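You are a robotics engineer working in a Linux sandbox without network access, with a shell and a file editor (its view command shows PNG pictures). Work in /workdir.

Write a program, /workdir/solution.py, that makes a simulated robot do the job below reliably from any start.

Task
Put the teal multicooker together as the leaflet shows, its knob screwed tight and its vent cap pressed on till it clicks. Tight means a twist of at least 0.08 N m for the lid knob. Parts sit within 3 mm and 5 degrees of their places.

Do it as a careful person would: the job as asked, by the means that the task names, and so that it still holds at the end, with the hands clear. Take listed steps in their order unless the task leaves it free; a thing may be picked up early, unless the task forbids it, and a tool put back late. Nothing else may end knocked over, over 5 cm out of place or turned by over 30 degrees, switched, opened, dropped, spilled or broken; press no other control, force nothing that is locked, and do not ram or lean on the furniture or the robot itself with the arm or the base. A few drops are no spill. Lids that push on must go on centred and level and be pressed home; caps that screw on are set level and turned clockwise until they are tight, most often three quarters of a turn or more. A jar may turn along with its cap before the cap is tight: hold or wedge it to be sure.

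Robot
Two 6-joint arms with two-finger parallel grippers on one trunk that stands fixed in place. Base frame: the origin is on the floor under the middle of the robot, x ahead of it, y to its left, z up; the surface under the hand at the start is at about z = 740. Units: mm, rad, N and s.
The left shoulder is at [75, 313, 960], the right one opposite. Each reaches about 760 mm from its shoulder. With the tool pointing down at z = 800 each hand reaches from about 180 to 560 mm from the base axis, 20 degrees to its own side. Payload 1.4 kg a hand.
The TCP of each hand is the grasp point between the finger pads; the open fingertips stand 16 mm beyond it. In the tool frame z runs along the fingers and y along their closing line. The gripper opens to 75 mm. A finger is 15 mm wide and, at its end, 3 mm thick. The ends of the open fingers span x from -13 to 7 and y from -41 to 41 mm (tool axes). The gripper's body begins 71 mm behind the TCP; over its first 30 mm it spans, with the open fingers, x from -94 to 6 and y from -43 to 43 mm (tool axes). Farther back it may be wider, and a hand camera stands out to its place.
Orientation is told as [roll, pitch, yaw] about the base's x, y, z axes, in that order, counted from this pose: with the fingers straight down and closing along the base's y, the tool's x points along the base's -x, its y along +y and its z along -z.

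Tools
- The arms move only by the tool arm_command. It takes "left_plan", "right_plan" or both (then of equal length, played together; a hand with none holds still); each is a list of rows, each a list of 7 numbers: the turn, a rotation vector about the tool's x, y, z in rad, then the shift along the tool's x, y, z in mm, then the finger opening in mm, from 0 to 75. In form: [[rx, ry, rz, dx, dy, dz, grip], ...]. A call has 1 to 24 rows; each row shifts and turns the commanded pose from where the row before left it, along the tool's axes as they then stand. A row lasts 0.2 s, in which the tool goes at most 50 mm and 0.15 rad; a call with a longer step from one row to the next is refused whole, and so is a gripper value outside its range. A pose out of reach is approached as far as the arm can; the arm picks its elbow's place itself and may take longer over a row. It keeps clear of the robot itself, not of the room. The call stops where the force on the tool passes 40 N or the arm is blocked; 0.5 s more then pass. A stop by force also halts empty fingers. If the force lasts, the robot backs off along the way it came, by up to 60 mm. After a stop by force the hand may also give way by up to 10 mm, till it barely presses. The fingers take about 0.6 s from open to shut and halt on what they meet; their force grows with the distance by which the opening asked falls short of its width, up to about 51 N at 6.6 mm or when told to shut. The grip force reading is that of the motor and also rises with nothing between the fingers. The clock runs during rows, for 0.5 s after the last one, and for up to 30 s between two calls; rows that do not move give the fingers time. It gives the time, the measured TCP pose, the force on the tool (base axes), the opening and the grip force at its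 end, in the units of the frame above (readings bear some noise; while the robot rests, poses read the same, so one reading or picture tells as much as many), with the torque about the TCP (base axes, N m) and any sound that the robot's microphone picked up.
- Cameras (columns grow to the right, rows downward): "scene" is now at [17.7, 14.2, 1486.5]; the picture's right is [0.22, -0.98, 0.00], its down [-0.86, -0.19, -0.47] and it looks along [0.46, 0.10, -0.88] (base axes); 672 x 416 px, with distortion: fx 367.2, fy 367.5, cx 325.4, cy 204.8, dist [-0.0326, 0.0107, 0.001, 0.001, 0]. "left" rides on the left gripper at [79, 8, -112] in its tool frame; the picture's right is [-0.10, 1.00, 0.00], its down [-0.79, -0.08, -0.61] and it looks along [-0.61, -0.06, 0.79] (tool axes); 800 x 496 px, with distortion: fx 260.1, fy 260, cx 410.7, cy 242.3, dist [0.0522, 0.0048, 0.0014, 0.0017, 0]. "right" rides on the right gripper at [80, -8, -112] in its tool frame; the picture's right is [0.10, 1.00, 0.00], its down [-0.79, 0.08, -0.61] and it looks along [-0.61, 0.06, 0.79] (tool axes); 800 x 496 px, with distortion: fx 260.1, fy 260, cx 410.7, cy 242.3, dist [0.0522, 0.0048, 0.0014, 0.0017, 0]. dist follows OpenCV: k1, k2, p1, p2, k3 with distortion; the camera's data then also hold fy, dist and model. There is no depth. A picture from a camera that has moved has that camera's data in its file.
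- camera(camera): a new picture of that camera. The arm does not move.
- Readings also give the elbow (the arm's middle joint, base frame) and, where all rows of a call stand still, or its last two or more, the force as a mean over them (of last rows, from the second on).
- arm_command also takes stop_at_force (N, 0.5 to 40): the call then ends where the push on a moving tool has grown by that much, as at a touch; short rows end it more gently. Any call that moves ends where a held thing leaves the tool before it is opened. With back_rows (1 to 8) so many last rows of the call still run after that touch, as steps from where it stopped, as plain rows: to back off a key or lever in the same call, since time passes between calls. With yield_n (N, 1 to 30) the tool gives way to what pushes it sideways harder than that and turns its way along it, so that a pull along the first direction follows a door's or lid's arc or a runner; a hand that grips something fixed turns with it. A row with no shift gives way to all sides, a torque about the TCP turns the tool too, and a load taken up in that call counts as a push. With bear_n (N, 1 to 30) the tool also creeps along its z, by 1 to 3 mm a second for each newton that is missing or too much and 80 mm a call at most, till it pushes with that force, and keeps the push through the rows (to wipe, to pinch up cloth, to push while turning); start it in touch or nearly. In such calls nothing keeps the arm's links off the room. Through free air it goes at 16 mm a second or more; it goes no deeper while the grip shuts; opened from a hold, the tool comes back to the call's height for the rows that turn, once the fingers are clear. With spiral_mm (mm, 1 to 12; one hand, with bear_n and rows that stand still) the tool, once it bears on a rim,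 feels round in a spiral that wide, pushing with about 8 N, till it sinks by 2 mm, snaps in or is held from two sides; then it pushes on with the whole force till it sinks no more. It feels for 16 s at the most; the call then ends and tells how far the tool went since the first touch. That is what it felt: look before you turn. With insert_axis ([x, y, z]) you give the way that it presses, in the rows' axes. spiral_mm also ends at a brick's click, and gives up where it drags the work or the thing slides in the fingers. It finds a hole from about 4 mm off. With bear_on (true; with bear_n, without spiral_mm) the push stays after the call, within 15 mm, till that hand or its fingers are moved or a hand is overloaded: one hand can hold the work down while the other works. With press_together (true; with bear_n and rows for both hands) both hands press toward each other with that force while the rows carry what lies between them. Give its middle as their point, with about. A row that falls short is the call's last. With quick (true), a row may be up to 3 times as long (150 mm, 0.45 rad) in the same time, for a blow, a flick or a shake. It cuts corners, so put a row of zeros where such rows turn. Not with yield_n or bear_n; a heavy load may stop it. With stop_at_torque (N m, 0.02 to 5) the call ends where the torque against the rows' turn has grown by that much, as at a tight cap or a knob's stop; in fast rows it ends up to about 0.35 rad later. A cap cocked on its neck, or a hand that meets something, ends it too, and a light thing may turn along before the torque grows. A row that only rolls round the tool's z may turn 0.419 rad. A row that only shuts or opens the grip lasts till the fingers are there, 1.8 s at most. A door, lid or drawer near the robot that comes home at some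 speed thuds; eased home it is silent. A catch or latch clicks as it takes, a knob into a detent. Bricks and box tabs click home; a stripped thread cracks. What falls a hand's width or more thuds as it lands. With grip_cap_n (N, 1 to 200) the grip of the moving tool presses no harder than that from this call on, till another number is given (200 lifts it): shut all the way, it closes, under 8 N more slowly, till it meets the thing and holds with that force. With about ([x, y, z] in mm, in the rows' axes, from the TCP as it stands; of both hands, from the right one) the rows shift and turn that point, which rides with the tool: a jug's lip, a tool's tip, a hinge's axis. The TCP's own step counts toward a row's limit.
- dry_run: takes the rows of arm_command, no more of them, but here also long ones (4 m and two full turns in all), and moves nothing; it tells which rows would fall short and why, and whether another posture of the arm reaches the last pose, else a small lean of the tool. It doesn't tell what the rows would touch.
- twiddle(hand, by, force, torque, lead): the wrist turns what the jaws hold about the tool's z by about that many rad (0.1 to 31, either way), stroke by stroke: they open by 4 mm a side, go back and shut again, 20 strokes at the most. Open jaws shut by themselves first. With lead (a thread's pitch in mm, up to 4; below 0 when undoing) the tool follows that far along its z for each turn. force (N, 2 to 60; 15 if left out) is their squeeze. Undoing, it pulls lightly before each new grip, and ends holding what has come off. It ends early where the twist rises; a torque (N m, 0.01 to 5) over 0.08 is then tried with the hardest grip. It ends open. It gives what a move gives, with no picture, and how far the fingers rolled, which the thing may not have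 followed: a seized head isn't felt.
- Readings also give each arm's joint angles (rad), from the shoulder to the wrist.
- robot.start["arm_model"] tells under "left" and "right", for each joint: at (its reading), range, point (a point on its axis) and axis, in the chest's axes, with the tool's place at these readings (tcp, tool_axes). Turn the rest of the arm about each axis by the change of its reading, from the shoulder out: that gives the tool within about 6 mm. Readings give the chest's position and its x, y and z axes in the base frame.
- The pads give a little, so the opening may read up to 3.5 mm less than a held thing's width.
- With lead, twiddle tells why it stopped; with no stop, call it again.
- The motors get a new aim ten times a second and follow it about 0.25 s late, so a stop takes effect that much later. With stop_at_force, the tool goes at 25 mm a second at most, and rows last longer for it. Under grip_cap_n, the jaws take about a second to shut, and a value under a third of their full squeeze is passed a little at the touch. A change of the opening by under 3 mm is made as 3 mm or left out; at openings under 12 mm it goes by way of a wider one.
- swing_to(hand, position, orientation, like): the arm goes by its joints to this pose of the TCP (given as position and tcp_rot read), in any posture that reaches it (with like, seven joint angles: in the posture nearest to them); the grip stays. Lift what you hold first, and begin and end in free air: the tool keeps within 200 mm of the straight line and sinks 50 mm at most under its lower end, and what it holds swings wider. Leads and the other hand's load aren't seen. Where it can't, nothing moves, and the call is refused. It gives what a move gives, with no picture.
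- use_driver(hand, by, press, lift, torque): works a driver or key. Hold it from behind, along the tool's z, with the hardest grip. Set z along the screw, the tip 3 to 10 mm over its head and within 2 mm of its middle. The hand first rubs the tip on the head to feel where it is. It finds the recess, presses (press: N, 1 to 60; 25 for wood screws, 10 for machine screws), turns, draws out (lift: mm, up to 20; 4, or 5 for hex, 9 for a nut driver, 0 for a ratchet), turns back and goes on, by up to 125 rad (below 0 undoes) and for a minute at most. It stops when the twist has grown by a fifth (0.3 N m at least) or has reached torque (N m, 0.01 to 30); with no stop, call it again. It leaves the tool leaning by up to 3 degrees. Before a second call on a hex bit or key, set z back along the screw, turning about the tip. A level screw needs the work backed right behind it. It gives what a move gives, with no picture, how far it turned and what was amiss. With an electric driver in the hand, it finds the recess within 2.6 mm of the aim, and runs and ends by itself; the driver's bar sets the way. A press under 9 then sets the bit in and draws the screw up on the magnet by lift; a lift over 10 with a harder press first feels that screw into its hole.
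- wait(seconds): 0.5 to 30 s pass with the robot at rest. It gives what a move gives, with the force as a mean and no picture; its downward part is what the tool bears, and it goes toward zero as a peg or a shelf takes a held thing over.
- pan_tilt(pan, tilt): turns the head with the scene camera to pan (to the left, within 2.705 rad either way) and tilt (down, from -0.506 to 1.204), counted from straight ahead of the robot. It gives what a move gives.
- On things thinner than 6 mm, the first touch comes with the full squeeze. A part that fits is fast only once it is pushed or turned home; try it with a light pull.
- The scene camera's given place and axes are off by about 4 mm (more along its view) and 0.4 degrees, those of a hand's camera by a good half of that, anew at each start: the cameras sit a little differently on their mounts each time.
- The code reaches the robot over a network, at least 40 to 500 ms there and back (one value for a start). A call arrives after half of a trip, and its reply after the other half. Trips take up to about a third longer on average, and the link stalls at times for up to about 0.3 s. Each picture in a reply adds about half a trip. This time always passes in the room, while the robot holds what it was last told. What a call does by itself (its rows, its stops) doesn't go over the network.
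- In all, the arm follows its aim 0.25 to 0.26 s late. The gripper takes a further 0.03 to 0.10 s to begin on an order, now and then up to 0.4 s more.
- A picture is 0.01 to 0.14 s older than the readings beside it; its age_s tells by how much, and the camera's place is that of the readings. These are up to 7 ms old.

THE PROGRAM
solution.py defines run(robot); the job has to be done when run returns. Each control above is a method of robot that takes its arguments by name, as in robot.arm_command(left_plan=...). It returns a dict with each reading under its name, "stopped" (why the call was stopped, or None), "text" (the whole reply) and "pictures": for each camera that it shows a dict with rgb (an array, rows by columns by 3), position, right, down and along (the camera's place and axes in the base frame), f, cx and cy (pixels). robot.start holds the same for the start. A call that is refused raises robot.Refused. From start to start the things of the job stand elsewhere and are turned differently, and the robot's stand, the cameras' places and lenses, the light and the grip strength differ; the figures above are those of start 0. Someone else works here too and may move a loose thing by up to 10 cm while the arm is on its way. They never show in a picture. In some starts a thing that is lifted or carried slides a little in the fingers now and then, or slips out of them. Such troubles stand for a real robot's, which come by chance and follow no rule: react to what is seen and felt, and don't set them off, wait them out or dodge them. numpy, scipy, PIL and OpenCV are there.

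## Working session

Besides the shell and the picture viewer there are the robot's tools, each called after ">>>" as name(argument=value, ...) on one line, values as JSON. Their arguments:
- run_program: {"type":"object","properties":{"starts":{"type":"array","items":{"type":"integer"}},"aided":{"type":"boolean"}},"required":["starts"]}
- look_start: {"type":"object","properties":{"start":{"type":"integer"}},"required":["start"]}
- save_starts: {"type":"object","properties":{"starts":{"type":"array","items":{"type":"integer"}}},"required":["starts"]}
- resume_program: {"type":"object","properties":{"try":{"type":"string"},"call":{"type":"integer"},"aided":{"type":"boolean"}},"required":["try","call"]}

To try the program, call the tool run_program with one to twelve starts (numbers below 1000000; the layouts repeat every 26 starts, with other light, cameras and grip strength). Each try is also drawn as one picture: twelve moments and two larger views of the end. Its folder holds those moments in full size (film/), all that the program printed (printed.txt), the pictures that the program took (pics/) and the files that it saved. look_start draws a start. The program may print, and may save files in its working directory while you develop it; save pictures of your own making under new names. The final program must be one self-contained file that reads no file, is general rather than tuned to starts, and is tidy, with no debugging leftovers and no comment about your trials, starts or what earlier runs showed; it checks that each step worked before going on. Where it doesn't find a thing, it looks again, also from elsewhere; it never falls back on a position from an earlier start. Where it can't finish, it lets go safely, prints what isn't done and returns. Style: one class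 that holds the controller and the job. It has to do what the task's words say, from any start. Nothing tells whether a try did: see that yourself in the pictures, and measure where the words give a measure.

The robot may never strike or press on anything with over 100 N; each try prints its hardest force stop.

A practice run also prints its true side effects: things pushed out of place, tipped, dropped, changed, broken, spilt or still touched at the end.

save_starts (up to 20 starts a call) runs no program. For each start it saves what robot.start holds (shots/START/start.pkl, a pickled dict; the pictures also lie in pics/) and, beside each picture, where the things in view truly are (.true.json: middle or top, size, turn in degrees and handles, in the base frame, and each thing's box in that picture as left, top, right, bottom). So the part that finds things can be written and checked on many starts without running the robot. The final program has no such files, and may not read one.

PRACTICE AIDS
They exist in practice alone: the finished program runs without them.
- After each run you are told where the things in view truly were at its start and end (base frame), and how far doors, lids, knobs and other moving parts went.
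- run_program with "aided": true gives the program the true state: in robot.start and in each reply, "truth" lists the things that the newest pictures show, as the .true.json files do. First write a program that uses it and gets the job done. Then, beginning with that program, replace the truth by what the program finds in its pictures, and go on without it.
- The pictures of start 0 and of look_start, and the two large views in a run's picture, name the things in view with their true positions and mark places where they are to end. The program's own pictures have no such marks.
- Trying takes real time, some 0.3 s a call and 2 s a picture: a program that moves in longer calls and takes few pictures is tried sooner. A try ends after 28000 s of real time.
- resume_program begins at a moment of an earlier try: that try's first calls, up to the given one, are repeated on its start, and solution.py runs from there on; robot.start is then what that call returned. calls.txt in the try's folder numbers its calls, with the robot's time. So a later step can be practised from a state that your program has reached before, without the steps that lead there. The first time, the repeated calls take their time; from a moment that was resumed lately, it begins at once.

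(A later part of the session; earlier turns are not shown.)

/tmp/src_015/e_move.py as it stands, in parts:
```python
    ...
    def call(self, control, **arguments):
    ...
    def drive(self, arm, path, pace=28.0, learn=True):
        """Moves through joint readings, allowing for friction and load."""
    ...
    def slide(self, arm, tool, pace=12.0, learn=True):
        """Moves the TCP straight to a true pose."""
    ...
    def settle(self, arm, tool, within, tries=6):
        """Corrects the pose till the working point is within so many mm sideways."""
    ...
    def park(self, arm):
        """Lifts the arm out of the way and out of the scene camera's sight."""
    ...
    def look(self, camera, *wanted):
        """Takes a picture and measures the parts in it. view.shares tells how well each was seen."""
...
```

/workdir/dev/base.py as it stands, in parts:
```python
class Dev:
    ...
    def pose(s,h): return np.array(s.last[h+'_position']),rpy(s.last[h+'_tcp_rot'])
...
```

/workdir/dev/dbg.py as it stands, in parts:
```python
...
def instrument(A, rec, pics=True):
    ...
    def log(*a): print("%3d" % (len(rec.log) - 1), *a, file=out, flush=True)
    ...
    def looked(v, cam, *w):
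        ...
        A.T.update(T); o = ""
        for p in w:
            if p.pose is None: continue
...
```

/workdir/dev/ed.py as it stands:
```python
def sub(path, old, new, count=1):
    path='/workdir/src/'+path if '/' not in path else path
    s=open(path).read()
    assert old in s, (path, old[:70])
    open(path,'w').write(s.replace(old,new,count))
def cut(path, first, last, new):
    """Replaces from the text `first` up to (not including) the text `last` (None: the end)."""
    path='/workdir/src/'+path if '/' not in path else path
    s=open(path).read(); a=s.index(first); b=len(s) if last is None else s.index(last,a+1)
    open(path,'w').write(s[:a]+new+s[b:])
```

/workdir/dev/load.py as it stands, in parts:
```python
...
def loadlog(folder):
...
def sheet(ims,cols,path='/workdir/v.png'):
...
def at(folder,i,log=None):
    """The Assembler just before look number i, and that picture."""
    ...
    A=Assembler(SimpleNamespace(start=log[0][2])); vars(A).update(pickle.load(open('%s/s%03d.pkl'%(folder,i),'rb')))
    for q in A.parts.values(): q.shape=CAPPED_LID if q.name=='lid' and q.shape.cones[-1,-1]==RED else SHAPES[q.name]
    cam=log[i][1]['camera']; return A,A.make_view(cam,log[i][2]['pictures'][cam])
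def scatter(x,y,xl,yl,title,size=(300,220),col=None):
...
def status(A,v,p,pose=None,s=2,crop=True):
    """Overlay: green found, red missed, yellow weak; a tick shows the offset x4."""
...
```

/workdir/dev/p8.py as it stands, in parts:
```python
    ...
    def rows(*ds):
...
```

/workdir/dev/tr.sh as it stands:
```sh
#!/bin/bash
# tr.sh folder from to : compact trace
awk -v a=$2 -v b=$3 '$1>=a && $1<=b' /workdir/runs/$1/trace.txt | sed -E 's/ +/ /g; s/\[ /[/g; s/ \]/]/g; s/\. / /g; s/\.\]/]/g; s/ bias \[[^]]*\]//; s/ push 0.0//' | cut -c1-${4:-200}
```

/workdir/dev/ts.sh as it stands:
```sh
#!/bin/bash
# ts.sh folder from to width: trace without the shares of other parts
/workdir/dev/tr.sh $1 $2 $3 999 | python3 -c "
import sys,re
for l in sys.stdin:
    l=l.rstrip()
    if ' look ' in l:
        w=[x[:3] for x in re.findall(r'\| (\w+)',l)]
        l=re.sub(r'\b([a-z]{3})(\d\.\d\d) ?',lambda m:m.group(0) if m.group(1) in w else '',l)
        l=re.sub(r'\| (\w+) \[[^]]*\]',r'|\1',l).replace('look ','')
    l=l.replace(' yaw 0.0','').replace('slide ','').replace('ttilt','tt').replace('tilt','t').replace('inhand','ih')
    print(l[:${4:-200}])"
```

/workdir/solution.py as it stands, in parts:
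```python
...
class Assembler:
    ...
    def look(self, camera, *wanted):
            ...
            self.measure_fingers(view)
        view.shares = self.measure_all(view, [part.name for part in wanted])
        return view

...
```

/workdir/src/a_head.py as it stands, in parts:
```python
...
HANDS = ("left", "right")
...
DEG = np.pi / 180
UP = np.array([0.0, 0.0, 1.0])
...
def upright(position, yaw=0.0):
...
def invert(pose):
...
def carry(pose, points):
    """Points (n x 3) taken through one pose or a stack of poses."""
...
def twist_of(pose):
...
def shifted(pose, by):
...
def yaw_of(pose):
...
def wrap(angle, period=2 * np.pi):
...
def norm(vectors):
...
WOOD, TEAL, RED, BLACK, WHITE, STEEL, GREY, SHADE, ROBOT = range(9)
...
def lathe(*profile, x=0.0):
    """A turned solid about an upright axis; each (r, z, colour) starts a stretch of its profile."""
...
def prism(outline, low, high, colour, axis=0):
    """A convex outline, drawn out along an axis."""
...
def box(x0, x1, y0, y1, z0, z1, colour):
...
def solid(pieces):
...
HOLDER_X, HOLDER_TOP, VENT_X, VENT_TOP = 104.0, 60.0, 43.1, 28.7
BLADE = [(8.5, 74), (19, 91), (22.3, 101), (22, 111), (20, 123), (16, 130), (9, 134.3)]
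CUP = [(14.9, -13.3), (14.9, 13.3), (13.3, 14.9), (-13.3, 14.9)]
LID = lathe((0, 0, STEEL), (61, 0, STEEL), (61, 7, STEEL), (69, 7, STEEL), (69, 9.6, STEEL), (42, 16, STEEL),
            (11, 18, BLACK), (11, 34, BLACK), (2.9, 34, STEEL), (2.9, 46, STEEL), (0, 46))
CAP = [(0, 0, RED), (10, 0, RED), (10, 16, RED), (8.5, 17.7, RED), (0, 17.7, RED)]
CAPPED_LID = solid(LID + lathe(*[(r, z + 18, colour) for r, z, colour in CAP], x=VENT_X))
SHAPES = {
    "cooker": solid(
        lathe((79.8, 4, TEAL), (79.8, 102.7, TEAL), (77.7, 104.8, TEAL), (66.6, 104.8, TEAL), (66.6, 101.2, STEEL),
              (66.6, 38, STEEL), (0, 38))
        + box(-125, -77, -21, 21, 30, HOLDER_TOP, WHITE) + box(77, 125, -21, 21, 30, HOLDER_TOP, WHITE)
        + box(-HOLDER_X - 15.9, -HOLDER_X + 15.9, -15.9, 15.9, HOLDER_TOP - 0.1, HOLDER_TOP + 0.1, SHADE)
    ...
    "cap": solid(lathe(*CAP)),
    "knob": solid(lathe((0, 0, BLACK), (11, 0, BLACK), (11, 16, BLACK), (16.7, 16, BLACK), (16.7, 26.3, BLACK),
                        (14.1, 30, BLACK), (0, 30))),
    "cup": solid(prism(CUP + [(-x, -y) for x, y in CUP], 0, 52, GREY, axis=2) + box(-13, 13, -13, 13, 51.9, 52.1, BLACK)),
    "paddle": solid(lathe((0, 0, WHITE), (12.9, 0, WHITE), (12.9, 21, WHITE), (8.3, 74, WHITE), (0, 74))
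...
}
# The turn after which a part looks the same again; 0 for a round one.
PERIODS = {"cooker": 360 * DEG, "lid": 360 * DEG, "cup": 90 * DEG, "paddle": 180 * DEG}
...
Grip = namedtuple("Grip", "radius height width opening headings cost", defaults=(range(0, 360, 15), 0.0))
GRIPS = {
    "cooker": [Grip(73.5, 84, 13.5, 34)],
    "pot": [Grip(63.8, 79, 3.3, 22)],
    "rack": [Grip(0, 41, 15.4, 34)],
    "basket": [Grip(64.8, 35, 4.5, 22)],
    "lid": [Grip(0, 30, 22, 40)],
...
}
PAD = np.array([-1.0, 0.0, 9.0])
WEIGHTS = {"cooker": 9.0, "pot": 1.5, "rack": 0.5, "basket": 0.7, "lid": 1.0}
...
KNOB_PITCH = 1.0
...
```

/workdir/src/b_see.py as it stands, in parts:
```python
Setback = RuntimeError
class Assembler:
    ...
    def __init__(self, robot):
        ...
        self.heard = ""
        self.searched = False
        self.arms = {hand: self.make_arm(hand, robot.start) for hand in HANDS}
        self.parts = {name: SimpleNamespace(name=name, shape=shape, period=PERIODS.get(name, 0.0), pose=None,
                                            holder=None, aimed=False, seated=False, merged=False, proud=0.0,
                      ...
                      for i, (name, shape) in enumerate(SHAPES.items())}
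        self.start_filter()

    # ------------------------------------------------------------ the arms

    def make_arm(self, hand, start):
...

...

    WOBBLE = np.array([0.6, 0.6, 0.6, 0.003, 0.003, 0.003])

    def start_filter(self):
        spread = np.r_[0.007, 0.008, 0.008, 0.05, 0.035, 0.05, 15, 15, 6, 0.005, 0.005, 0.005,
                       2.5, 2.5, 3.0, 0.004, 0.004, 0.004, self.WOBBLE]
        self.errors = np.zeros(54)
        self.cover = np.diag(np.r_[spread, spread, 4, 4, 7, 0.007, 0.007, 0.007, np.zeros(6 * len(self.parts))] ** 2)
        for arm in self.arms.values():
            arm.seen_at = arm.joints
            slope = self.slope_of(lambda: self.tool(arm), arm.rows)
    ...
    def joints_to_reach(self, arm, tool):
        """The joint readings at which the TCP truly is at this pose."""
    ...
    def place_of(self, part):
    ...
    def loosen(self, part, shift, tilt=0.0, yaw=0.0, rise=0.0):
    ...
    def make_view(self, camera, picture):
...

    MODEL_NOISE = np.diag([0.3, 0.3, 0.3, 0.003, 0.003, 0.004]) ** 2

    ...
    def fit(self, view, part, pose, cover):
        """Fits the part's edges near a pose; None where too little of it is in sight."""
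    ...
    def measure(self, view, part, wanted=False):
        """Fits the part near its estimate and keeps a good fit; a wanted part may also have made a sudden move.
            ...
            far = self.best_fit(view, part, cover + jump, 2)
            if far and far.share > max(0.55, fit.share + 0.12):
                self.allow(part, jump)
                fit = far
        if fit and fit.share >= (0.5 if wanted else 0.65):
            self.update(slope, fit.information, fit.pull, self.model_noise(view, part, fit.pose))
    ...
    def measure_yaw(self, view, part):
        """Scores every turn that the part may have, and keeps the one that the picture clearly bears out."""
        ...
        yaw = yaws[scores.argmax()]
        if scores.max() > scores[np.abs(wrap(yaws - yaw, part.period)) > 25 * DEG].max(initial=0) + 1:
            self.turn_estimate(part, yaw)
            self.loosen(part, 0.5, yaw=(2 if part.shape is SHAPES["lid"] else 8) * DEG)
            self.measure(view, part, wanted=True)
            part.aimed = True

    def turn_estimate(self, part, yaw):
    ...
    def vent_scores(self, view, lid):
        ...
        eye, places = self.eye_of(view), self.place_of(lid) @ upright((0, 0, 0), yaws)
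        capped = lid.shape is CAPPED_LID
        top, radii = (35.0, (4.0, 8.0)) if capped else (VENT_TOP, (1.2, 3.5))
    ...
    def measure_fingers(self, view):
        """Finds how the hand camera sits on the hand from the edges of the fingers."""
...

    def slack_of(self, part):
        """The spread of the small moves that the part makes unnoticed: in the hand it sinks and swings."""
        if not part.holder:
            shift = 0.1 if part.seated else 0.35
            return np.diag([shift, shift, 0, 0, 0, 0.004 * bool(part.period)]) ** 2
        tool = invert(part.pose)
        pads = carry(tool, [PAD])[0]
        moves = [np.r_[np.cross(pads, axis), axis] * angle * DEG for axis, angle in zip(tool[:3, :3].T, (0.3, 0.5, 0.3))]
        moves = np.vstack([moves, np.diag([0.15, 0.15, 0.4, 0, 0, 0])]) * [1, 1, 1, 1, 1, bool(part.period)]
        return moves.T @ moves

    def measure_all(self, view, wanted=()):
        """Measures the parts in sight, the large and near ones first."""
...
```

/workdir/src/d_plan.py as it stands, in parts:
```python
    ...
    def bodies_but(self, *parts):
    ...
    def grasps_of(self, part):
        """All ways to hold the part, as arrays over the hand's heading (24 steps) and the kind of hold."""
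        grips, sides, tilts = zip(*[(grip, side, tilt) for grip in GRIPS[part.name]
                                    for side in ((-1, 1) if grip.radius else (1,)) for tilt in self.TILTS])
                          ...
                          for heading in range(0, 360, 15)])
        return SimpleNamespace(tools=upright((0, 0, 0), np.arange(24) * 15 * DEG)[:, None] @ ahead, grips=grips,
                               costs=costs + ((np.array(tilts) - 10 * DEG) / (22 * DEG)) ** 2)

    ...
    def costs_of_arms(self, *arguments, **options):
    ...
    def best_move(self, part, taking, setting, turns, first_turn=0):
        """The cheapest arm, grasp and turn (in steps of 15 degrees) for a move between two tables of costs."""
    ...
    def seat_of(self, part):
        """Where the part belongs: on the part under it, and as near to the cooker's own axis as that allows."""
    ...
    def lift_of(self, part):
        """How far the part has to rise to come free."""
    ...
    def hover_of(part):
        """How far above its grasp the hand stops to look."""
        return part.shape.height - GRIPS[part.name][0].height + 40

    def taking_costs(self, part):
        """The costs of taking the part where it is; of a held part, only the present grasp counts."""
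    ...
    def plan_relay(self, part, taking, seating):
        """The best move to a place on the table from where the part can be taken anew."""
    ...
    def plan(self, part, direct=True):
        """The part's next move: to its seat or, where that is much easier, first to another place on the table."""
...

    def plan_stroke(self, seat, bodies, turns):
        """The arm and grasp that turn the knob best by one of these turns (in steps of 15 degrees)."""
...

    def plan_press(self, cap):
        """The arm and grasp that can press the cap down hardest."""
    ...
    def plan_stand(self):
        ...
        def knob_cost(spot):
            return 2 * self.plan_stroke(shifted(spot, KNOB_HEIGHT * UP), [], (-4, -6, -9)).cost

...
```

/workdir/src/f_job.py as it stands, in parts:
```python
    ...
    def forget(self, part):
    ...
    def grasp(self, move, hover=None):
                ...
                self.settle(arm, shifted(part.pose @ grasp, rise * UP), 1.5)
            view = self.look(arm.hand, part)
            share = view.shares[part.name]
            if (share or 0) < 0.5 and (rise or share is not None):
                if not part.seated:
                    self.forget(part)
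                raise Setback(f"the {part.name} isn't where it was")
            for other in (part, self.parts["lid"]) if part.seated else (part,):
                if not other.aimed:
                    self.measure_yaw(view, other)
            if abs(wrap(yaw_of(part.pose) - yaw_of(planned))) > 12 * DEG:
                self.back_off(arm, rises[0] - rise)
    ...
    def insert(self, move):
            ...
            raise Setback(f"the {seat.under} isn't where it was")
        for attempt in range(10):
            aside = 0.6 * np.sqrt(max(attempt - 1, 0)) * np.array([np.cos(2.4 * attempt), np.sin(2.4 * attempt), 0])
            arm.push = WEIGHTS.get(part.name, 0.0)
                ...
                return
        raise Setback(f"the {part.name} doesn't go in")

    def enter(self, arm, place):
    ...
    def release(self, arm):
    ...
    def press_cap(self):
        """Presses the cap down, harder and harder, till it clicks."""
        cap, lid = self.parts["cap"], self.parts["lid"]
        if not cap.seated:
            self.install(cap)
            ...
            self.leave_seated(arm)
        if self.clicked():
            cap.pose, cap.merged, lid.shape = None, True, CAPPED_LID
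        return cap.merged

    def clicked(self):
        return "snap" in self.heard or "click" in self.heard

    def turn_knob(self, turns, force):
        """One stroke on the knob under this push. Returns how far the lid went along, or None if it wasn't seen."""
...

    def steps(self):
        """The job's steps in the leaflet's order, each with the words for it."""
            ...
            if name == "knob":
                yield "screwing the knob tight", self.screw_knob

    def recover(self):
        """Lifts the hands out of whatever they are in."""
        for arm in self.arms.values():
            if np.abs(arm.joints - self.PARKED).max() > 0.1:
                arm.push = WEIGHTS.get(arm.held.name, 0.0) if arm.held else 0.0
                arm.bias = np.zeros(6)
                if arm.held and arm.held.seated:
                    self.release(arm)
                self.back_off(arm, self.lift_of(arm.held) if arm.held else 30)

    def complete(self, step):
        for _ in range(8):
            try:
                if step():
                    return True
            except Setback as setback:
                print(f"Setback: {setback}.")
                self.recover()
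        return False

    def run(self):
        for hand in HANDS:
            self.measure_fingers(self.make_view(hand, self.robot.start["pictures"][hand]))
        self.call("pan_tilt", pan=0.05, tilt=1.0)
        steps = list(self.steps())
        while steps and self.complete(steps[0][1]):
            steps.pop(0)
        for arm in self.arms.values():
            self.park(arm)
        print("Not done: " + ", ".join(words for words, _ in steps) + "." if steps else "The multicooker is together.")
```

```bash
cd /workdir; for f in 016_start5 016_start3; do echo $f; dev/tr.sh $f 0 2000 230 | grep "TURNED\|AFTER" | sed 's/ yaw 0.0//'; done
```

```text
016_start5
268 TURNED -165 lag [2.6 6 -11.1 13.9 -1.6 14.4] [-0.38, 0.14, 0.06] 
272 AFTER -0.7147862102799555 off [0.3 -0.1 3.3] tilt 0.2 off [1.3 0.4 0.2] tilt 0.2 yaw -0.5 true (924.0, -51.0) (886.0, -134.0) (847.0, -151.0) (780.0, -119.0) (740.0, -134.0)
283 TURNED -150 lag [2.9 9.6 -17.5 17.9 2.1 13.3] [-0.33, 0.11, 0.02] 
287 AFTER -0.6588117717357831 off [0.3 -0.3 2.8] tilt 0.1 off [1.9 -0.3 0.3] tilt 0.1 yaw -1.4 true (923.0, 160.0) (886.0, -135.0) (847.0, -152.0) (780.0, -120.0) (740.0, -134.0)
298 TURNED -150 lag [0.4 -2.3 1.3 0.5 -4.4 5.2] [-0.27, 0.12, 0.09] 
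302 AFTER -0.5012754951780625 off [-0 -0.1 2.7] tilt 0.1 off [2.1 -0.3 0.3] tilt 0.1 yaw -2.3 true (923.0, 10.0) (886.0, -136.0) (847.0, -152.0) (780.0, -120.0) (740.0, -134.0)
313 TURNED -150 lag [-4.6 2.8 -8.2 6.5 0.9 11.1] [-0.01, 0.0, 0.04] 
317 AFTER -0.13974092849350786 off [-0.5 0.1 2.5] tilt 0.1 off [1.9 -0.1 0.3] tilt 0.1 yaw -2.7 true (923.0, -139.0) (886.0, -136.0) (847.0, -152.0) (780.0, -120.0) (740.0, -134.0)
327 TURNED -165 lag [-0.5 -4.7 3.3 -2.8 -2.6 5.8] [0.13, -0.19, 0.01] 
331 AFTER -0.5688272764955246 off [-0.2 0.1 1.8] tilt 0.0 off [1.8 0.4 0.3] tilt 0.0 yaw -3.7 true (922.0, 57.0) (886.0, -137.0) (847.0, -152.0) (780.0, -120.0) (740.0, -134.0)
344 TURNED -165 lag [-0.2 -1.9 -1.5 0.3 -2.2 6.3] [0.0, -0.07, 0.04] 
348 AFTER 0.07255001314146908 off [-0.2 0.2 1.5] tilt 0.0 off [1.7 0.7 0.3] tilt 0.0 yaw -3.9 true (922.0, -108.0) (886.0, -138.0) (847.0, -153.0) (780.0, -120.0) (740.0, -134.0)
360 TURNED -165 lag [-2.4 5.6 -12.8 8.8 -2.1 8.5] [-0.27, 0.14, 0.05] 
364 AFTER 0.09069444061815872 off [-0.5 0.1 1.2] tilt 0.0 off [1.7 0.3 0.3] tilt 0.0 yaw -4.1 true (921.0, 88.0) (886.0, -138.0) (847.0, -153.0) (780.0, -120.0) (740.0, -134.0)
375 TURNED -165 lag [2.6 -2.4 -0.7 -2.4 0.4 3.8] [-0.02, -0.19, 0.05] 
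379 AFTER 0.41095366229010966 off [0.3 -0.4 0.1] tilt 0.0 off [1.8 -0.2 0.3] tilt 0.0 yaw -4.1 true (921.0, -77.0) (886.0, -138.0) (847.0, -153.0) (780.0, -120.0) (740.0, -134.0)
390 TURNED -165 lag [0.8 -0.8 -1.7 3.7 -6.9 14.1] [-0.08, -0.11, 0.19] 
394 AFTER -0.5249964587199796 off [-0.4 0.2 0.3] tilt 0.0 off [1.9 0.3 0.3] tilt 0.0 yaw -4.8 true (920.0, 119.0) (886.0, -138.0) (847.0, -153.0) (780.0, -121.0) (740.0, -134.0)
405 TURNED -165 lag [-3.9 -0.9 -1 1.3 -1.6 15.8] [0.05, -0.02, 0.18] 
409 AFTER -153.40106958252983 off [-0.4 0.3 0.2] tilt 0.1 off [1.4 0.4 0.3] tilt 0.1 yaw -158.5 true (920.0, -45.0) (886.0, 68.0) (847.0, -159.0) (780.0, -122.0) (740.0, -134.0)
016_start3
290 TURNED -150 lag [-3.3 13 -23.4 18 -3.2 -9.4] [0.05, 0.32, 0.01] 
294 AFTER 0.3274442975991581 off [-0.2 -0.2 3.1] tilt 0.3 off [-2.1 0 0.3] tilt 0.3 yaw -0.0 true (924.0, -137.0) (886.0, 45.0) (847.0, 179.0) (780.0, 36.0) (740.0, 45.0)
307 TURNED -150 lag [-1.2 2.5 -10.4 10.2 0.4 -15] [-0.05, 0.31, 0.06] 
311 AFTER 0.031604755758293766 off [0.2 0.4 3.2] tilt 0.3 off [-1.9 0.4 0.3] tilt 0.3 yaw 0.1 true (923.0, 75.0) (886.0, 45.0) (847.0, 179.0) (780.0, 36.0) (740.0, 45.0)
322 TURNED -150 lag [-0.3 4.8 -15.7 20.9 -10.8 -20] [-0.01, 0.38, 0.1] 
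326 AFTER -0.5470317749965554 off [-0.1 -0.5 2.1] tilt 0.3 off [-1.9 0.1 0.3] tilt 0.3 yaw -0.5 true (923.0, -74.0) (886.0, 44.0) (847.0, 179.0) (780.0, 35.0) (740.0, 45.0)
338 TURNED -150 lag [0.9 3.7 -13.6 13 -5.8 -16.6] [0.02, 0.37, 0.04] 
342 AFTER 0.30518075702687814 off [0 0 2.1] tilt 0.3 off [-1.8 0.7 0.3] tilt 0.3 yaw -0.4 true (923.0, 138.0) (886.0, 44.0) (847.0, 179.0) (780.0, 35.0) (740.0, 45.0)
355 TURNED -150 lag [-3.3 -2.1 -0.5 5.6 -6.2 -14.6] [0.14, 0.41, 0.09] 
359 AFTER 0.04494504868997535 off [-0.2 -0.7 1.2] tilt 0.3 off [-1.9 0.2 0.3] tilt 0.3 yaw -0.5 true (922.0, -11.0) (886.0, 44.0) (847.0, 179.0) (780.0, 35.0) (740.0, 45.0)
371 TURNED -150 lag [-1.9 11.8 -23 19.3 -3.8 -7.7] [-0.03, 0.27, 0.02] 
375 AFTER 0.24621168695165982 off [0.1 -0.1 1.2] tilt 0.3 off [-1.8 0.5 0.3] tilt 0.3 yaw -0.5 true (922.0, -161.0) (886.0, 44.0) (847.0, 179.0) (780.0, 35.0) (740.0, 45.0)
386 TURNED -150 lag [-1.5 -8.6 7.2 -4.8 -2.3 -6.1] [-0.09, 0.03, 0.05] 
390 AFTER 0.044621540252605715 off [0.2 0.2 1] tilt 0.4 off [-1.7 0.8 0.3] tilt 0.4 yaw -0.6 true (921.0, 50.0) (886.0, 44.0) (847.0, 178.0) (780.0, 35.0) (740.0, 45.0)
401 TURNED -150 lag [-1.7 0.1 -3.1 7.1 -5.2 -11.2] [0.11, 0.38, 0.07] 
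405 AFTER 0.11235101715133375 off [-0.3 -0.7 -0] tilt 0.4 off [-2 0.2 0.3] tilt 0.4 yaw -0.8 true (921.0, -100.0) (886.0, 44.0) (847.0, 178.0) (780.0, 35.0) (740.0, 45.0)
417 TURNED -150 lag [-0.7 -0.7 -5.4 7.9 -2.8 -17.5] [-0.09, 0.22, -0.04] 
421 AFTER 0.3996543953575076 off [0.1 0.4 0.4] tilt 0.4 off [-2 0.8 0.3] tilt 0.4 yaw -0.5 true (920.0, 111.0) (886.0, 44.0) (847.0, 179.0) (780.0, 35.0) (740.0, 45.0)
433 TURNED -150 lag [0.4 6.4 -16.6 21.1 -10.7 -18.1] [0.0, 0.25, 0.18] 
437 AFTER -49.45758190470537 off [-0.1 -0.7 -0.7] tilt 0.4 off [-1.8 -0.1 0.4] tilt 0.4 yaw -50.1 true (920.0, -37.0) (886.0, -5.0) (847.0, 169.0) (780.0, 34.0) (740.0, 45.0)
```

```bash
cd /workdir; dev/ts.sh 016_start5 0 2000 200 | grep -B3 -A3 "isn't where" | head -12; dev/ts.sh 016_start3 0 2000 200 | grep -B4 -A6 "isn't where" | head -14; dev/ts.sh 016_start5 410 470 210
```

```text
 5 travel right [51.6 63.6 131.6 92.8 146.1 35.4]
 6 right coo0.47 |cooker ERR [38.2 51.4 1.4] tt 0 dyaw -1
 6 FORGET cooker
 6 RECOVER the cooker isn't where it was
 9 scene 
 9 FOUND scene cooker [390.7 -77 740] t 0 share 0.83 [389.0, -80.0, 792.0]
 9 TAKE cooker right cost 23.9 heading 180 kind 0 t 8 spot [330 0] yaw 225 t 54
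523 TAKE paddle left cost 3.2 heading 270 kind 0 t 24 spot None yaw 0 t 106
524 travel left [-37.6 44.8 151.3 77.2 144.5 41.9]
525 left pad0.46 |paddle ERR [-2.2 9.3 0.1] tt 0 dyaw -15
525 FORGET paddle
525 RECOVER the paddle isn't where it was
528 scene 
528 FOUND scene paddle [469.5 480.1 740] t 0 share 0.75 [471.0, 470.0, 807.0]
528 TAKE paddle left cost 3.4 heading 270 kind 0 t 24 spot None yaw 0 t 108
529 travel left [-37 46.4 148.6 80.2 139.6 54]
530 left pad0.74 |paddle ERR [-2.1 10.4 0.1] tt 0 dyaw 0
531 l miss [-1 0.6 2.1]
411 scene 
411 TAKE cup left cost 5.6 heading 0 kind 0 t -16 spot None yaw 180 t 131
412 travel left [17 78 139 121.8 172.8 74.5]
413 left cup0.76 |cup ERR [1.4 3.4 0] tt 0 dyaw -1
414 l miss [1.7 0.8 1.8] push -0.0
415 l miss [-0.3 1.1 -1.4] push -0.0
416 left cup0.64 |cup ERR [0.9 3.5 0] tt 0 dyaw -0
417 l miss [1.1 -0.1 0.3] push -0.0
418 left cup0.70 |cup ERR [0.9 3.7 0] tt 0 dyaw -0
419 l miss [-0.5 -1.1 -1.4] push -0.0
420 l miss [-1.4 -1 -1.6] push -0.0
421 l miss [-1.7 -0.8 -1.9] push -0.0
422 l miss [-1 -0.9 -1.2] push -0.0
423 fingers 0 29.1
424 left cup0.65 |cup ih [-19.8 -1.4 50.2] [-0.3 -5.2 0.1] ERR [3.4 4 -1.3] tt 0 dyaw -0
425 l miss [-0.5 0.7 -1.4]
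426 left cup0.63 |cup ih [-19.5 -1.4 50.2] [-0.2 -4.9 0.1] ERR [3.5 3.9 -1.3] tt 0 dyaw -0
426 INSERT cup
427 travel left [35.1 84 117.5 131.2 188.7 119.8]
428 left coo0.83 cup0.71 |cup off [10.4 10 48.8] t 1.8 yaw -0.3 ih [-17.6 -1.5 50.5] [-0.2 -2.7 0.4] ERR [1.8 2.6 -2.5] tt 5 dyaw -1 |cooker ERR [-0.7 2.6 2.4] tt 0 dyaw 0 |cooker ERR [-0.7 2.6 2.4] tt 0 dyaw 0
429 l miss [-0 -1.5 -2.2] off [-0 -1.5 31.1] t 0.6 yaw -0.0
430 left coo0.85 cup0.63 |cup off [-0.4 -2.4 31.6] t 0.1 yaw 0.1 ih [-18.1 -1.5 50.3] [-0.1 -3.3 0.3] ERR [2.8 2.5 -2.7] tt 4 dyaw -1 |cooker ERR [-0.8 2.7 2.4] tt 0 dyaw 0 |cooker ERR [-0.8 2.7 2.4] tt 0 dyaw 
431 l miss [-1.2 -0.8 0.9] off [-1.2 -0.8 29.5] t 0.1 yaw 0.2
432 l miss [-0.8 -0.6 1.2] off [-0.8 -0.6 29.5] t 0.1 yaw 0.2
433 l miss [-0.4 -0.7 1.2] off [-0.4 -0.7 29] t 0.1 yaw -0.1
434 l miss [0.2 -0.2 1.4] off [0.2 -0.2 29.2] t 0.1
435 l miss [2.1 -1 2.9] off [2.1 -1 22.1] t 0.6 yaw 0.1
436 l miss [2.3 -0.5 3.3] off [2.3 -0.5 21.6] t 0.7 yaw -0.0
437 l miss [2.6 0.1 2.5] push -2.0 off [2.6 0.1 20.8] t 0.6 yaw -0.0
438 l miss [2 -1.6 14.6] off [2 -1.6 20.3] t 1.0
439 l miss [1.8 -1.1 24] push -2.5 off [1.8 -1.1 19] t 1.4 yaw 0.6
440 l miss [-0.9 -0.8 2.9] push -0.0 off [0.8 -2 21.9] t 2.0 yaw 0.7
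441 left coo0.74 cup0.72 |cup off [1 -2.4 22] t 1.7 yaw 0.8 ih [-18.5 -1.6 50.1] [0 -3.8 0.2] ERR [2.1 3.3 -3.3] tt 5 dyaw -0 |cooker ERR [-0.8 2.7 2.4] tt 0 dyaw 0
442 l miss [0.6 2.4 -3.9] off [0.6 2.4 29.4] t 0.3 yaw 0.1
443 l miss [-0 1.1 -1.9] off [-0 1.1 31.4] t 0.3
444 left coo0.84 cup0.62 |cup off [-0.4 0.5 31.6] t 0.4 yaw 0.1 ih [-18.5 -1.5 50.1] [-0.1 -3.8 0.2] ERR [1.8 3.4 -2.6] tt 4 dyaw -1 |cooker ERR [-0.9 2.7 2.4] tt 0 dyaw 0 |cooker ERR [-0.9 2.7 2.4] tt 0 dyaw 0
445 l miss [1.9 -0.1 2] off [1.9 -0.1 30.6] t 0.5
446 l miss [1.4 0 2] off [1.4 0 30.3] t 0.4 yaw -0.0
447 l miss [0.1 0.6 1.6] off [0.1 0.6 29.4] t 0.1
448 l miss [0.4 0.4 1.6] off [0.4 0.4 29.4] t 0.2
449 l miss [0.6 -0.2 1.2] off [0.6 -0.2 29] t 0.3 yaw -0.0
450 l miss [0.4 -0.6 1.7] off [0.4 -0.6 20.7] t 0.2 yaw -0.1
451 l miss [0.4 -0.5 2.2] off [0.4 -0.5 20.5] t 0.2 yaw -0.1
452 l miss [0.7 -1.1 14.3] off [0.7 -1.1 19.9] t 0.4 yaw 0.1
453 l miss [0.9 -0.8 23.8] push -2.5 off [0.9 -0.8 18.8] t 1.1 yaw 0.4
454 l miss [-0.1 -0.2 1.9] push -0.0 off [0.8 -1.1 20.6] t 1.4 yaw 0.7
455 left coo0.66 cup0.71 |cup off [0.4 -1.5 20.9] t 1.1 yaw 0.7 ih [-18.8 -1.6 50] [-0.1 -4.2 0.1] ERR [2.4 2.8 -3.4] tt 5 dyaw -0 |cooker ERR [-1 2.6 2.4] tt 0 dyaw 0
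456 l miss [-2 0.1 -4.7] off [-1.9 -0.5 28.6] t 0.6 yaw 0.1
457 l miss [-1.4 0.1 -2] off [-1.4 -0.5 31.3] t 0.7 yaw 0.1
458 left coo0.94 cup0.60 |cup off [-1.6 -1.5 31.6] t 0.7 yaw 0.1 ih [-18.9 -1.5 50] [-0.2 -4.3 0.1] ERR [2.6 3.4 -3.6] tt 5 dyaw -1 |cooker ERR [-1.1 2.7 2.4] tt 0 dyaw 0 |cooker ERR [-1.1 2.7 2.4] tt 0 dyaw 0
459 l miss [1.1 -0.4 1.2] off [1.1 -1 29.8] t 0.1 yaw -0.0
460 l miss [-0.2 -0.3 -0.2] off [-0.1 -0.9 28.1] t 0.2 yaw -0.1
461 l miss [0.8 -1 2.7] off [0.8 -1.6 21] t 0.5 yaw -0.0
462 l miss [1.6 -1.4 14] off [1.6 -2 20] t 0.8 yaw 0.2
463 l miss [1.4 -0.9 23.5] push -2.5 off [1.4 -1.5 18.5] t 1.5 yaw 0.9
464 l miss [-2 -1.9 2.6] push -0.0 off [-0.6 -3.4 21.1] t 1.8 yaw 0.7
465 left coo0.82 cup0.71 |cup off [-0.8 -4 21.3] t 1.9 yaw 0.7 ih [-18.9 -1.5 50] [-0.2 -4.2 0.1] ERR [2.2 2.7 -3] tt 6 dyaw -0 |cooker ERR [-1.1 2.7 2.4] tt 0 dyaw 0
466 l miss [-0.9 0.6 -2.2] off [-0.4 1.3 31.1] t 0.3
467 left coo0.84 cup0.59 |cup off [-0.2 0.3 31.5] t 0.1 yaw 0.1 ih [-18.8 -1.5 50] [-0.2 -4.1 0.1] ERR [1.6 3 -2.8] tt 4 dyaw -1 |cooker ERR [-1.2 2.7 2.4] tt 0 dyaw 0 |cooker ERR [-1.2 2.7 2.4] tt 0 dyaw 0
468 l miss [0.3 -0.2 2.5] off [0.9 0.4 31] t 0.2
469 l miss [1 -1.1 2.4] off [1.5 -0.4 30.7] t 0.4
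470 l miss [1.3 -0.8 1.3] off [1.8 -0.1 29.1] t 0.5 yaw -0.1
```

```bash
cd /workdir; cat > dev/show.py <<'E'
"""show.py run part zoom look... : status overlays, before (the filter's prior) and after each look"""
exec(open('/workdir/dev/load.py').read())
f='/workdir/runs/'+sys.argv[1]; log=loadlog(f); ims=[]; name=sys.argv[2]; s=int(sys.argv[3])
for i in map(int,sys.argv[4:]):
    A,v=at(f,i,log); p=A.parts[name]; P0=A.place_of(p)
    sh=A.measure_all(v,[name]); print(i,'share',sh[name] and round(sh[name],2),'change',twist_of(invert(P0)@A.place_of(p))*[1,1,1,57,57,57])
    ims.append(cv2.resize(status(A,v,p,None,s),None,fx=.6,fy=.6,interpolation=cv2.INTER_AREA))
sheet(ims,min(3,len(ims)))
E
python3 dev/show.py 016_start5 cup 5 413 416 418 424 426 430
```

```text
413 share 0.71 change [-0.5  0.2  0.   0.   0.   0.2]
416 share 0.64 change [ 0.3  0.2  0.   0.   0.  -0.1]
418 share 0.7 change [0.1 0.1 0.  0.  0.  0. ]
424 share 0.7 change [ 3.9  0.   7.4 -0.8 -4.7  0.5]
426 share 0.63 change [-0.3 -0.   0.2 -0.   0.3  0. ]
430 share 0.63 change [ 0.4 -0.2 -0.2 -0.1 -0.6  0.2]
```

View /workdir/v.png

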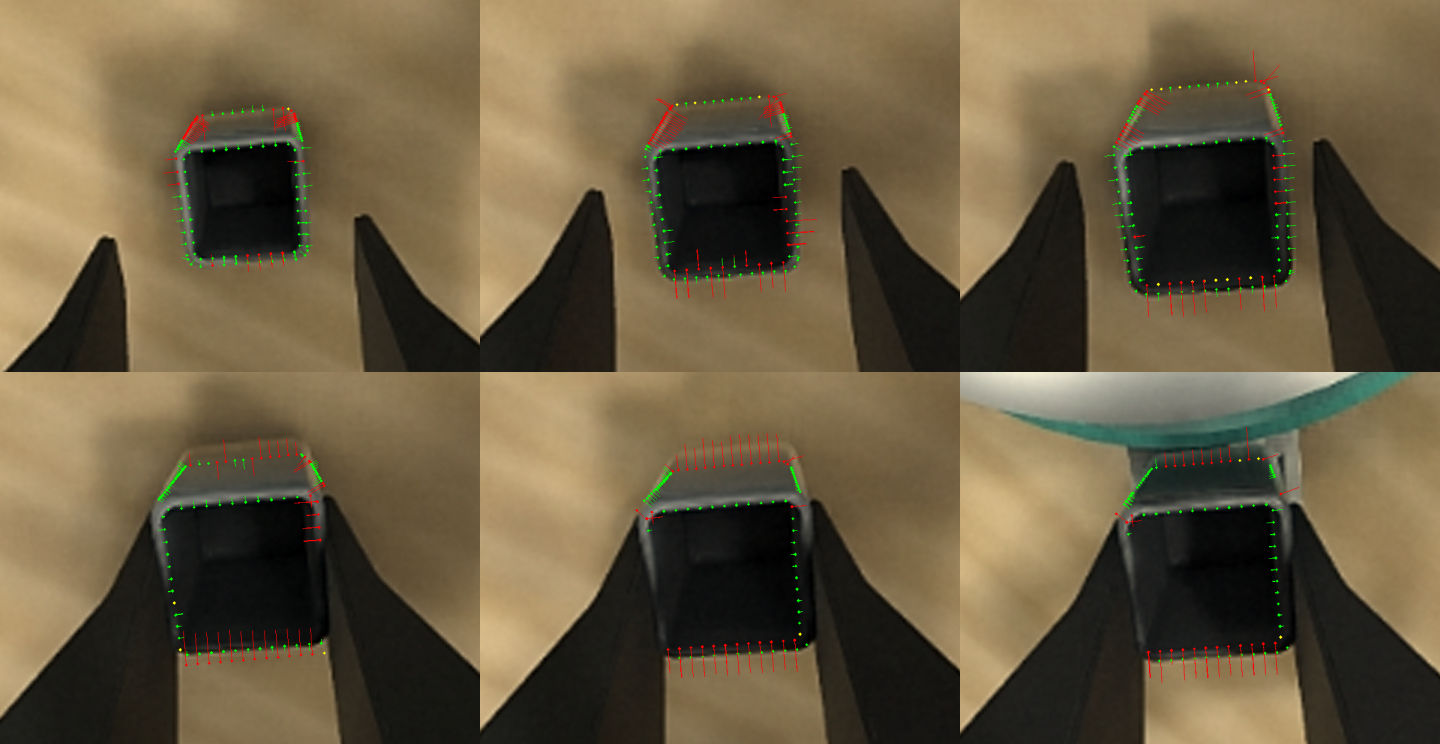

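```bash
cd /workdir; python3 - <<'E'
exec(open('/workdir/dev/ed.py').read())
H,B,P,M,J='a_head.py','b_see.py','d_plan.py','e_move.py','f_job.py'
sub(H,'''CUP = [(14.9, -13.3), (14.9, 13.3), (13.3, 14.9), (-13.3, 14.9)]
''','''CUP = np.array([(1, -0.85), (1, 0.85), (0.85, 1), (-0.85, 1), (-1, 0.85), (-1, -0.85), (-0.85, -1), (0.85, -1)])
''')
sub(H,'''solid(prism(CUP + [(-x, -y) for x, y in CUP], 0, 52, GREY, axis=2) + box(-13, 13, -13, 13, 51.9, 52.1, BLACK)),''',
'''solid(prism(14.9 * CUP, 0, 52, GREY, axis=2) + prism(13.1 * CUP, 51.9, 52.1, BLACK, axis=2)),''')
cut(H,'CAP = [(0, 0, RED)','SHAPES = {','''CAP = [(0, 0, RED), (10, 0, RED), (10, 16, RED), (8.5, 17.7, RED), (0, 17.7, RED)]
KNOB = [(0, 0, BLACK), (11, 0, BLACK), (11, 16, BLACK), (16.7, 16, BLACK), (16.7, 26.4, BLACK), (14.1, 29.9, BLACK),
        (0, 29.9, BLACK)]
CAP_ON_LID = lathe(*[(r, z + 18, colour) for r, z, colour in CAP], x=VENT_X)
KNOB_ON_LID = lathe(*[(r, z + 34, colour) for r, z, colour in KNOB[1:]])
''')
cut(H,'    "knob": solid(lathe((0, 0, BLACK)','    "cup": solid(','''    "knob": solid(lathe(*KNOB)),
''')
sub(H,'''# The turn after which''','''# The lid once each of these has become a part of it.
LID_WITH = {"cap": solid(LID + CAP_ON_LID), "knob": solid(LID[:-3] + CAP_ON_LID + KNOB_ON_LID)}
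# The turn after which''')
sub(H,'''PAD = np.array''','''LID_BY_KNOB = [Grip(0, 57, 33, 52)]
PAD = np.array''')
sub(B,"capped = lid.shape is CAPPED_LID","capped = self.parts[\"cap\"].merged")
cut(B,"        self.parts = {name: SimpleNamespace(","        self.start_filter()",'''        self.parts = {name: self.make_part(name, 54 + 6 * i + np.arange(6)) for i, name in enumerate(SHAPES)}
''')
sub(B,'''    # ------------------------------------------------------------ the arms
''','''    def make_part(self, name, rows):
        """pose is None while the part is lost or merged into the lid; aimed tells whether its turn is sure."""
        return SimpleNamespace(
            name=name, rows=rows, shape=SHAPES[name], grips=GRIPS[name], period=PERIODS.get(name, 0.0), pose=None,
            holder=None, aimed=False, seated=False, merged=False, proud=0.0, failures=np.zeros(len(self.TILTS)))

    # ------------------------------------------------------------ the arms
''')
cut(B,"    def slack_of(","    def measure_all(",'''    def slack_of(self, part):
        """The spread of the small moves that the part makes unnoticed: in the hand it sinks and swings."""
        if not part.holder:
            shift = 0.1 if part.seated else 0.35
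            return np.diag([shift, shift, 0, 0, 0, 0.004 * bool(part.period)]) ** 2
        tool = invert(part.pose)
        pads, angle = carry(tool, [PAD])[0], 0.3 * DEG * (part.shape.size / 70) ** 1.5
        moves = [np.r_[np.cross(pads, axis), axis] * angle for axis in tool[:3, :3].T]
        moves = np.vstack([moves, np.diag([0.08, 0.08, 0.35, 0, 0, 0])]) * [1, 1, 1, 1, 1, bool(part.period)]
        return moves.T @ moves

''')
sub(B,"(0.5 if wanted else 0.65)","(self.FOUND if wanted else 0.65)")
sub(B,'''    MODEL_NOISE =''','''    FOUND = 0.55
    MODEL_NOISE =''')
sub(B,"far.share > max(0.55, fit.share + 0.12)","far.share > max(0.62, fit.share + 0.12)")
sub(B,'''    WOBBLE = np.array([0.6, 0.6, 0.6, 0.003, 0.003, 0.003])

    def start_filter(self):
        spread = np.r_[0.007, 0.008, 0.008, 0.05, 0.035, 0.05, 15, 15, 6, 0.005, 0.005, 0.005,
                       2.5, 2.5, 3.0, 0.004, 0.004, 0.004, self.WOBBLE]
        self.errors = np.zeros(54)
        self.cover = np.diag(np.r_[spread, spread, 4, 4, 7, 0.007, 0.007, 0.007, np.zeros(6 * len(self.parts))] ** 2)
''','''    WOBBLE = np.array([0.6, 0.6, 0.6, 0.003, 0.003, 0.003])
    ARM_ERRORS = np.r_[0.007, 0.008, 0.008, 0.05, 0.035, 0.05, 15, 15, 6, 0.005, 0.005, 0.005,
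                       2.5, 2.5, 3.0, 0.004, 0.004, 0.004, WOBBLE]

    def start_filter(self):
        self.errors = np.zeros(54)
        self.cover = np.diag(np.r_[self.ARM_ERRORS, self.ARM_ERRORS, 4, 4, 7, 0.007, 0.007, 0.007,
                                   np.zeros(6 * len(self.parts))] ** 2)
''')

sub(P,'''        grips, sides, tilts = zip(*[(grip, side, tilt) for grip in GRIPS[part.name]''','''        grips, sides, tilts = zip(*[(grip, side, tilt) for grip in part.grips''')
sub(P,'''        return SimpleNamespace(tools=upright((0, 0, 0), np.arange(24) * 15 * DEG)[:, None] @ ahead, grips=grips,
                               costs=costs + ((np.array(tilts) - 10 * DEG) / (22 * DEG)) ** 2)''','''        costs += ((np.array(tilts) - 10 * DEG) / (22 * DEG)) ** 2 + np.resize(part.failures, len(tilts))
        return SimpleNamespace(tools=upright((0, 0, 0), np.arange(24) * 15 * DEG)[:, None] @ ahead, grips=grips, costs=costs)''')
sub(P,"GRIPS[part.name][0].height","part.grips[0].height")
cut(P,"    def plan_stroke(","    def plan_press(",'''    def plan_stroke(self, part, pose, bodies, turns):
        """The arm and grasp that turn the part best, where it is, by one of these turns (in steps of 15 degrees)."""
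        costs, moves = self.costs_of_arms(part, pose, 25, bodies), []
        for steps in turns:
            swept = np.mean([np.roll(costs, -step, 1) for step in range(min(steps, 0), max(steps, 0) + 1)], 0)
            moves.append(self.best_move(part, swept + 30 / max(abs(steps), 1), np.zeros_like(costs), [steps]))
        return min(moves, key=lambda move: move.cost)

''')
sub(P,"self.plan_stroke(shifted(spot","self.plan_stroke(self.parts[\"knob\"], shifted(spot")
sub(M,"[part.name for part in wanted])","{part.name for part in wanted})")

sub(J,'''            view = self.look(arm.hand, part)
            share = view.shares[part.name]
            if (share or 0) < 0.5 and (rise or share is not None):
                if not part.seated:
                    self.forget(part)
                raise Setback(f"the {part.name} isn't where it was")
            for other in (part, self.parts["lid"]) if part.seated else (part,):
                if not other.aimed:
                    self.measure_yaw(view, other)
''','''            view = self.look(arm.hand, part)
            for other in (part, self.parts["lid"]) if part.seated else (part,):
                if not other.aimed:
                    self.measure_yaw(view, other)
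            share = view.shares[part.name]
            if (share or 0) < self.FOUND and (rise or share is not None):
                if not part.seated:
                    self.forget(part)
                raise Setback(f"the {part.name} isn't where it was")
''')
sub(B,'''        if scores.max() > scores[np.abs(wrap(yaws - yaw, part.period)) > 25 * DEG].max(initial=0) + 1:
            self.turn_estimate(part, yaw)
            self.loosen(part, 0.5, yaw=(2 if part.shape is SHAPES["lid"] else 8) * DEG)
            self.measure(view, part, wanted=True)
            part.aimed = True
''','''        if scores.max() > scores[np.abs(wrap(yaws - yaw, part.period)) > 25 * DEG].max(initial=0) + 1:
            self.turn_estimate(part, yaw)
            self.loosen(part, 0.5, yaw=(2 if part.shape is SHAPES["lid"] else 8) * DEG)
            view.shares[part.name] = self.measure(view, part, wanted=True)
            part.aimed = (view.shares[part.name] or 0) >= self.FOUND
''')
sub(J,'''        for attempt in range(10):
            aside = 0.6 *''','''        for attempt in range(8):
            aside = 0.7 *''')
sub(J,'''        raise Setback(f"the {part.name} doesn't go in")
''','''        part.failures += 3 * (np.abs(self.TILTS - self.TILTS[move.grasp[1] % len(self.TILTS)]) < 12 * DEG)
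        self.back_off(arm, self.lift_of(part))
        self.stand_down(self.plan(part, direct=False))
        raise Setback(f"the {part.name} didn't go in")
''')
sub(J,'''        if self.clicked():
            cap.pose, cap.merged, lid.shape = None, True, CAPPED_LID
        return cap.merged
''','''        if self.clicked():
            self.merge(cap)
        return cap.merged

    def merge(self, part):
        part.pose, part.merged, self.parts["lid"].shape = None, True, LID_WITH[part.name]
''')
sub(J,'''        cap, lid = self.parts["cap"], self.parts["lid"]
''','''        cap = self.parts["cap"]
''')
cut(J,"    def turn_knob(","    def steps(",'''    KNOB_PUSH = 12.0

    def screw_knob(self):
        """Gives the knob a stroke. It is tight once the lid goes along, though that is pressed hard on its seat."""
        knob, lid = self.parts["knob"], self.parts["lid"]
        if not knob.seated:
            self.install(knob)
            return False
        longest = min(round(24 * knob.proud / KNOB_PITCH) + 3, 11)
        move = self.plan_stroke(knob, upright(knob.pose[:3, 3], yaw_of(knob.pose)), self.bodies_but(knob),
                                range(-longest, -2))
        if not self.grasp(move, hover=25):
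            return False
        arm, before, was_seen = move.arm, yaw_of(lid.pose), lid.aimed
        place = upright(self.place_of(knob)[:3, 3], yaw_of(self.place_of(knob)))
        self.bear_down(arm, self.tool(arm), self.KNOB_PUSH)
        tools = place @ upright((0, 0, 0), np.linspace(0, move.yaw, 16)) @ invert(knob.pose)
        if not self.drive(arm, self.joints_to_reach(arm, tools), 22.0, learn=False):
            raise Setback("the stroke on the knob was stopped")
        self.log("TURNED %.0f" % (move.yaw / DEG), "lag", (self.joints_to_reach(arm, tools[-1]) - arm.joints) * 1000, self.robot.log[-1][2][arm.hand + "_torque"], self.heard)
        lid.aimed, knob.proud = False, max(knob.proud + KNOB_PITCH * move.yaw / (2 * np.pi), 0)
        self.measure_yaw(self.leave_seated(arm, 25), lid)
        down = knob.pose[2, 3] - self.seat_of(knob)[2, 3] < 2
        if was_seen and lid.aimed and down and wrap(yaw_of(lid.pose) - before) < -12 * DEG:
            self.merge(knob)
            lid.grips = LID_BY_KNOB
        return knob.merged

    def square_lid(self):
        """Eases the lid up by its knob and sets it centred, with its vent to the round holder."""
        lid, basket, cooker = (self.parts[name] for name in ("lid", "basket", "cooker"))

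        def offset(part):
            return (part.pose - cooker.pose)[:3, 3] * [1, 1, 0]

        angle = wrap(yaw_of(cooker.pose) - yaw_of(lid.pose))
        if lid.aimed and norm(offset(lid)) + VENT_X * abs(angle) < self.lid_play and norm(offset(basket)) < 2.6:
            return True
        self.lid_play = min(self.lid_play + 0.25, 2.8)
        steps = int(np.clip(round(angle / (15 * DEG)), -11, 11))
        move = self.plan_stroke(lid, lid.pose, self.bodies_but(lid), {steps, int(steps / 2) or steps})
        if not self.grasp(move, hover=25):
            return False
        arm, start = move.arm, self.place_of(lid)
        angle = wrap(yaw_of(cooker.pose) - yaw_of(start))
        angle = angle if abs(angle - move.yaw) < 12 * DEG else move.yaw
        middle = self.seat_of(lid)[:3, 3] * UP + cooker.pose[:3, 3] * [1, 1, 0] - 0.3 * offset(basket)
        arm.push = WEIGHTS["lid"]
        for share in np.linspace(0, 1, int(abs(angle) / (40 * DEG)) + 2):
            tool = upright(middle + 2.5 * UP, yaw_of(start) + share * angle) @ invert(lid.pose)
            self.slide(arm, tool)
        self.settle(arm, tool, 0.6)
        self.bear_down(arm, shifted(tool, -5.5 * UP), 0.0)
        self.leave_seated(arm)
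        return False

''')
sub(B,'''        self.searched = False
''','''        self.searched = False
        self.lid_play = 1.8
''')
sub(J,'''                yield "screwing the knob tight", self.screw_knob
''','''                yield "screwing the knob tight", self.screw_knob
                yield "setting the lid straight", self.square_lid
''')
cut(J,"    def recover(",None,'''    def recover(self):
        """Lifts the hands out of whatever they are in, and doubts what was learnt about the arms."""
        for arm in self.arms.values():
            if np.abs(arm.joints - self.PARKED).max() > 0.1:
                arm.bias = np.zeros(6)
                if arm.held and arm.held.seated:
                    self.release(arm)
                arm.push = WEIGHTS.get(arm.held.name, 0.0) if arm.held else 0.0
                self.back_off(arm, self.lift_of(arm.held) if arm.held else 30)
                self.cover[arm.rows[:12], arm.rows[:12]] += (0.2 * self.ARM_ERRORS[:12]) ** 2

    def complete(self, step):
        """Repeats a step till it is done. False if that takes too many rounds or setbacks."""
        setbacks = 0
        for _ in range(24):
            try:
                if step():
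                    return True
            except Setback as setback:
                print(f"Setback: {setback}.")
                setbacks += 1
                self.recover()
                if setbacks > 5:
                    break
        return False

    def empty_hands(self):
        """Stands what a hand still holds on the table, and lifts both arms away."""
        for arm in self.arms.values():
            if arm.held:
                taking = self.taking_costs(arm.held)
                move = self.plan_relay(arm.held, taking, np.zeros_like(taking))
                if not np.isfinite(move.cost):
                    raise Setback(f"there is no room for the {arm.held.name}")
                self.stand_down(move)
            self.park(arm)
        return True

    def run(self):
        for hand in HANDS:
            self.measure_fingers(self.make_view(hand, self.robot.start["pictures"][hand]))
        self.call("pan_tilt", pan=0.05, tilt=1.0)
        steps = list(self.steps())
        while steps and self.complete(steps[0][1]):
            steps.pop(0)
        self.complete(self.empty_hands)
        print("Not done: " + ", ".join(words for words, _ in steps) + "." if steps else "The multicooker is together.")
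''')
sub('/workdir/dev/load.py',"q.shape=CAPPED_LID if q.name=='lid' and q.shape.cones[-1,-1]==RED else SHAPES[q.name]","q.shape=SHAPES[q.name] if q.name!='lid' or not A.parts['cap'].merged else LID_WITH['knob' if A.parts['knob'].merged else 'cap']")
sub('/workdir/dev/load.py',"return A,A.make_view(cam,log[i][2]['pictures'][cam])","v=A.make_view(cam,log[i][2]['pictures'][cam]); v.shares={}; return A,v")
sub('/workdir/dev/dbg.py',"for p in w:","for p in {p.name: p for p in w}.values():")
E
./mk.sh dev/rec.py dev/dbg.py dev/p10.py; python3 dev/show.py 016_start5 cup 5 413 416 418 424; python3 - <<'E'
exec(open('/workdir/dev/load.py').read())
print(LID[-4:]); print(LID_WITH['knob'].height, LID_WITH['knob'].size, {n:round(s.size) for n,s in SHAPES.items()})
E
```

```text
1860 solution.py
413 share 0.8 change [-0.5  0.2  0.   0.   0.   0.2]
416 share 0.62 change [ 0.3  0.2  0.   0.   0.  -0.1]
418 share 0.69 change [ 0.1  0.2  0.   0.   0.  -0.1]
424 share 0.72 change [ 3.8 -0.8 -0.1  0.6 -2.9  0.6]
[('cone', 0.0, 11, 18, 11, 34, 3), ('cone', 0.0, 11, 34, 2.9, 34, 3), ('cone', 0.0, 2.9, 34, 2.9, 46, 5), ('cone', 0.0, 2.9, 46, 0, 46, 5)]
63.9 74.37235514824368 {'cooker': 131, 'pot': 79, 'rack': 62, 'basket': 72, 'lid': 72, 'cap': 14, 'knob': 22, 'cup': 34, 'paddle': 69}
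```

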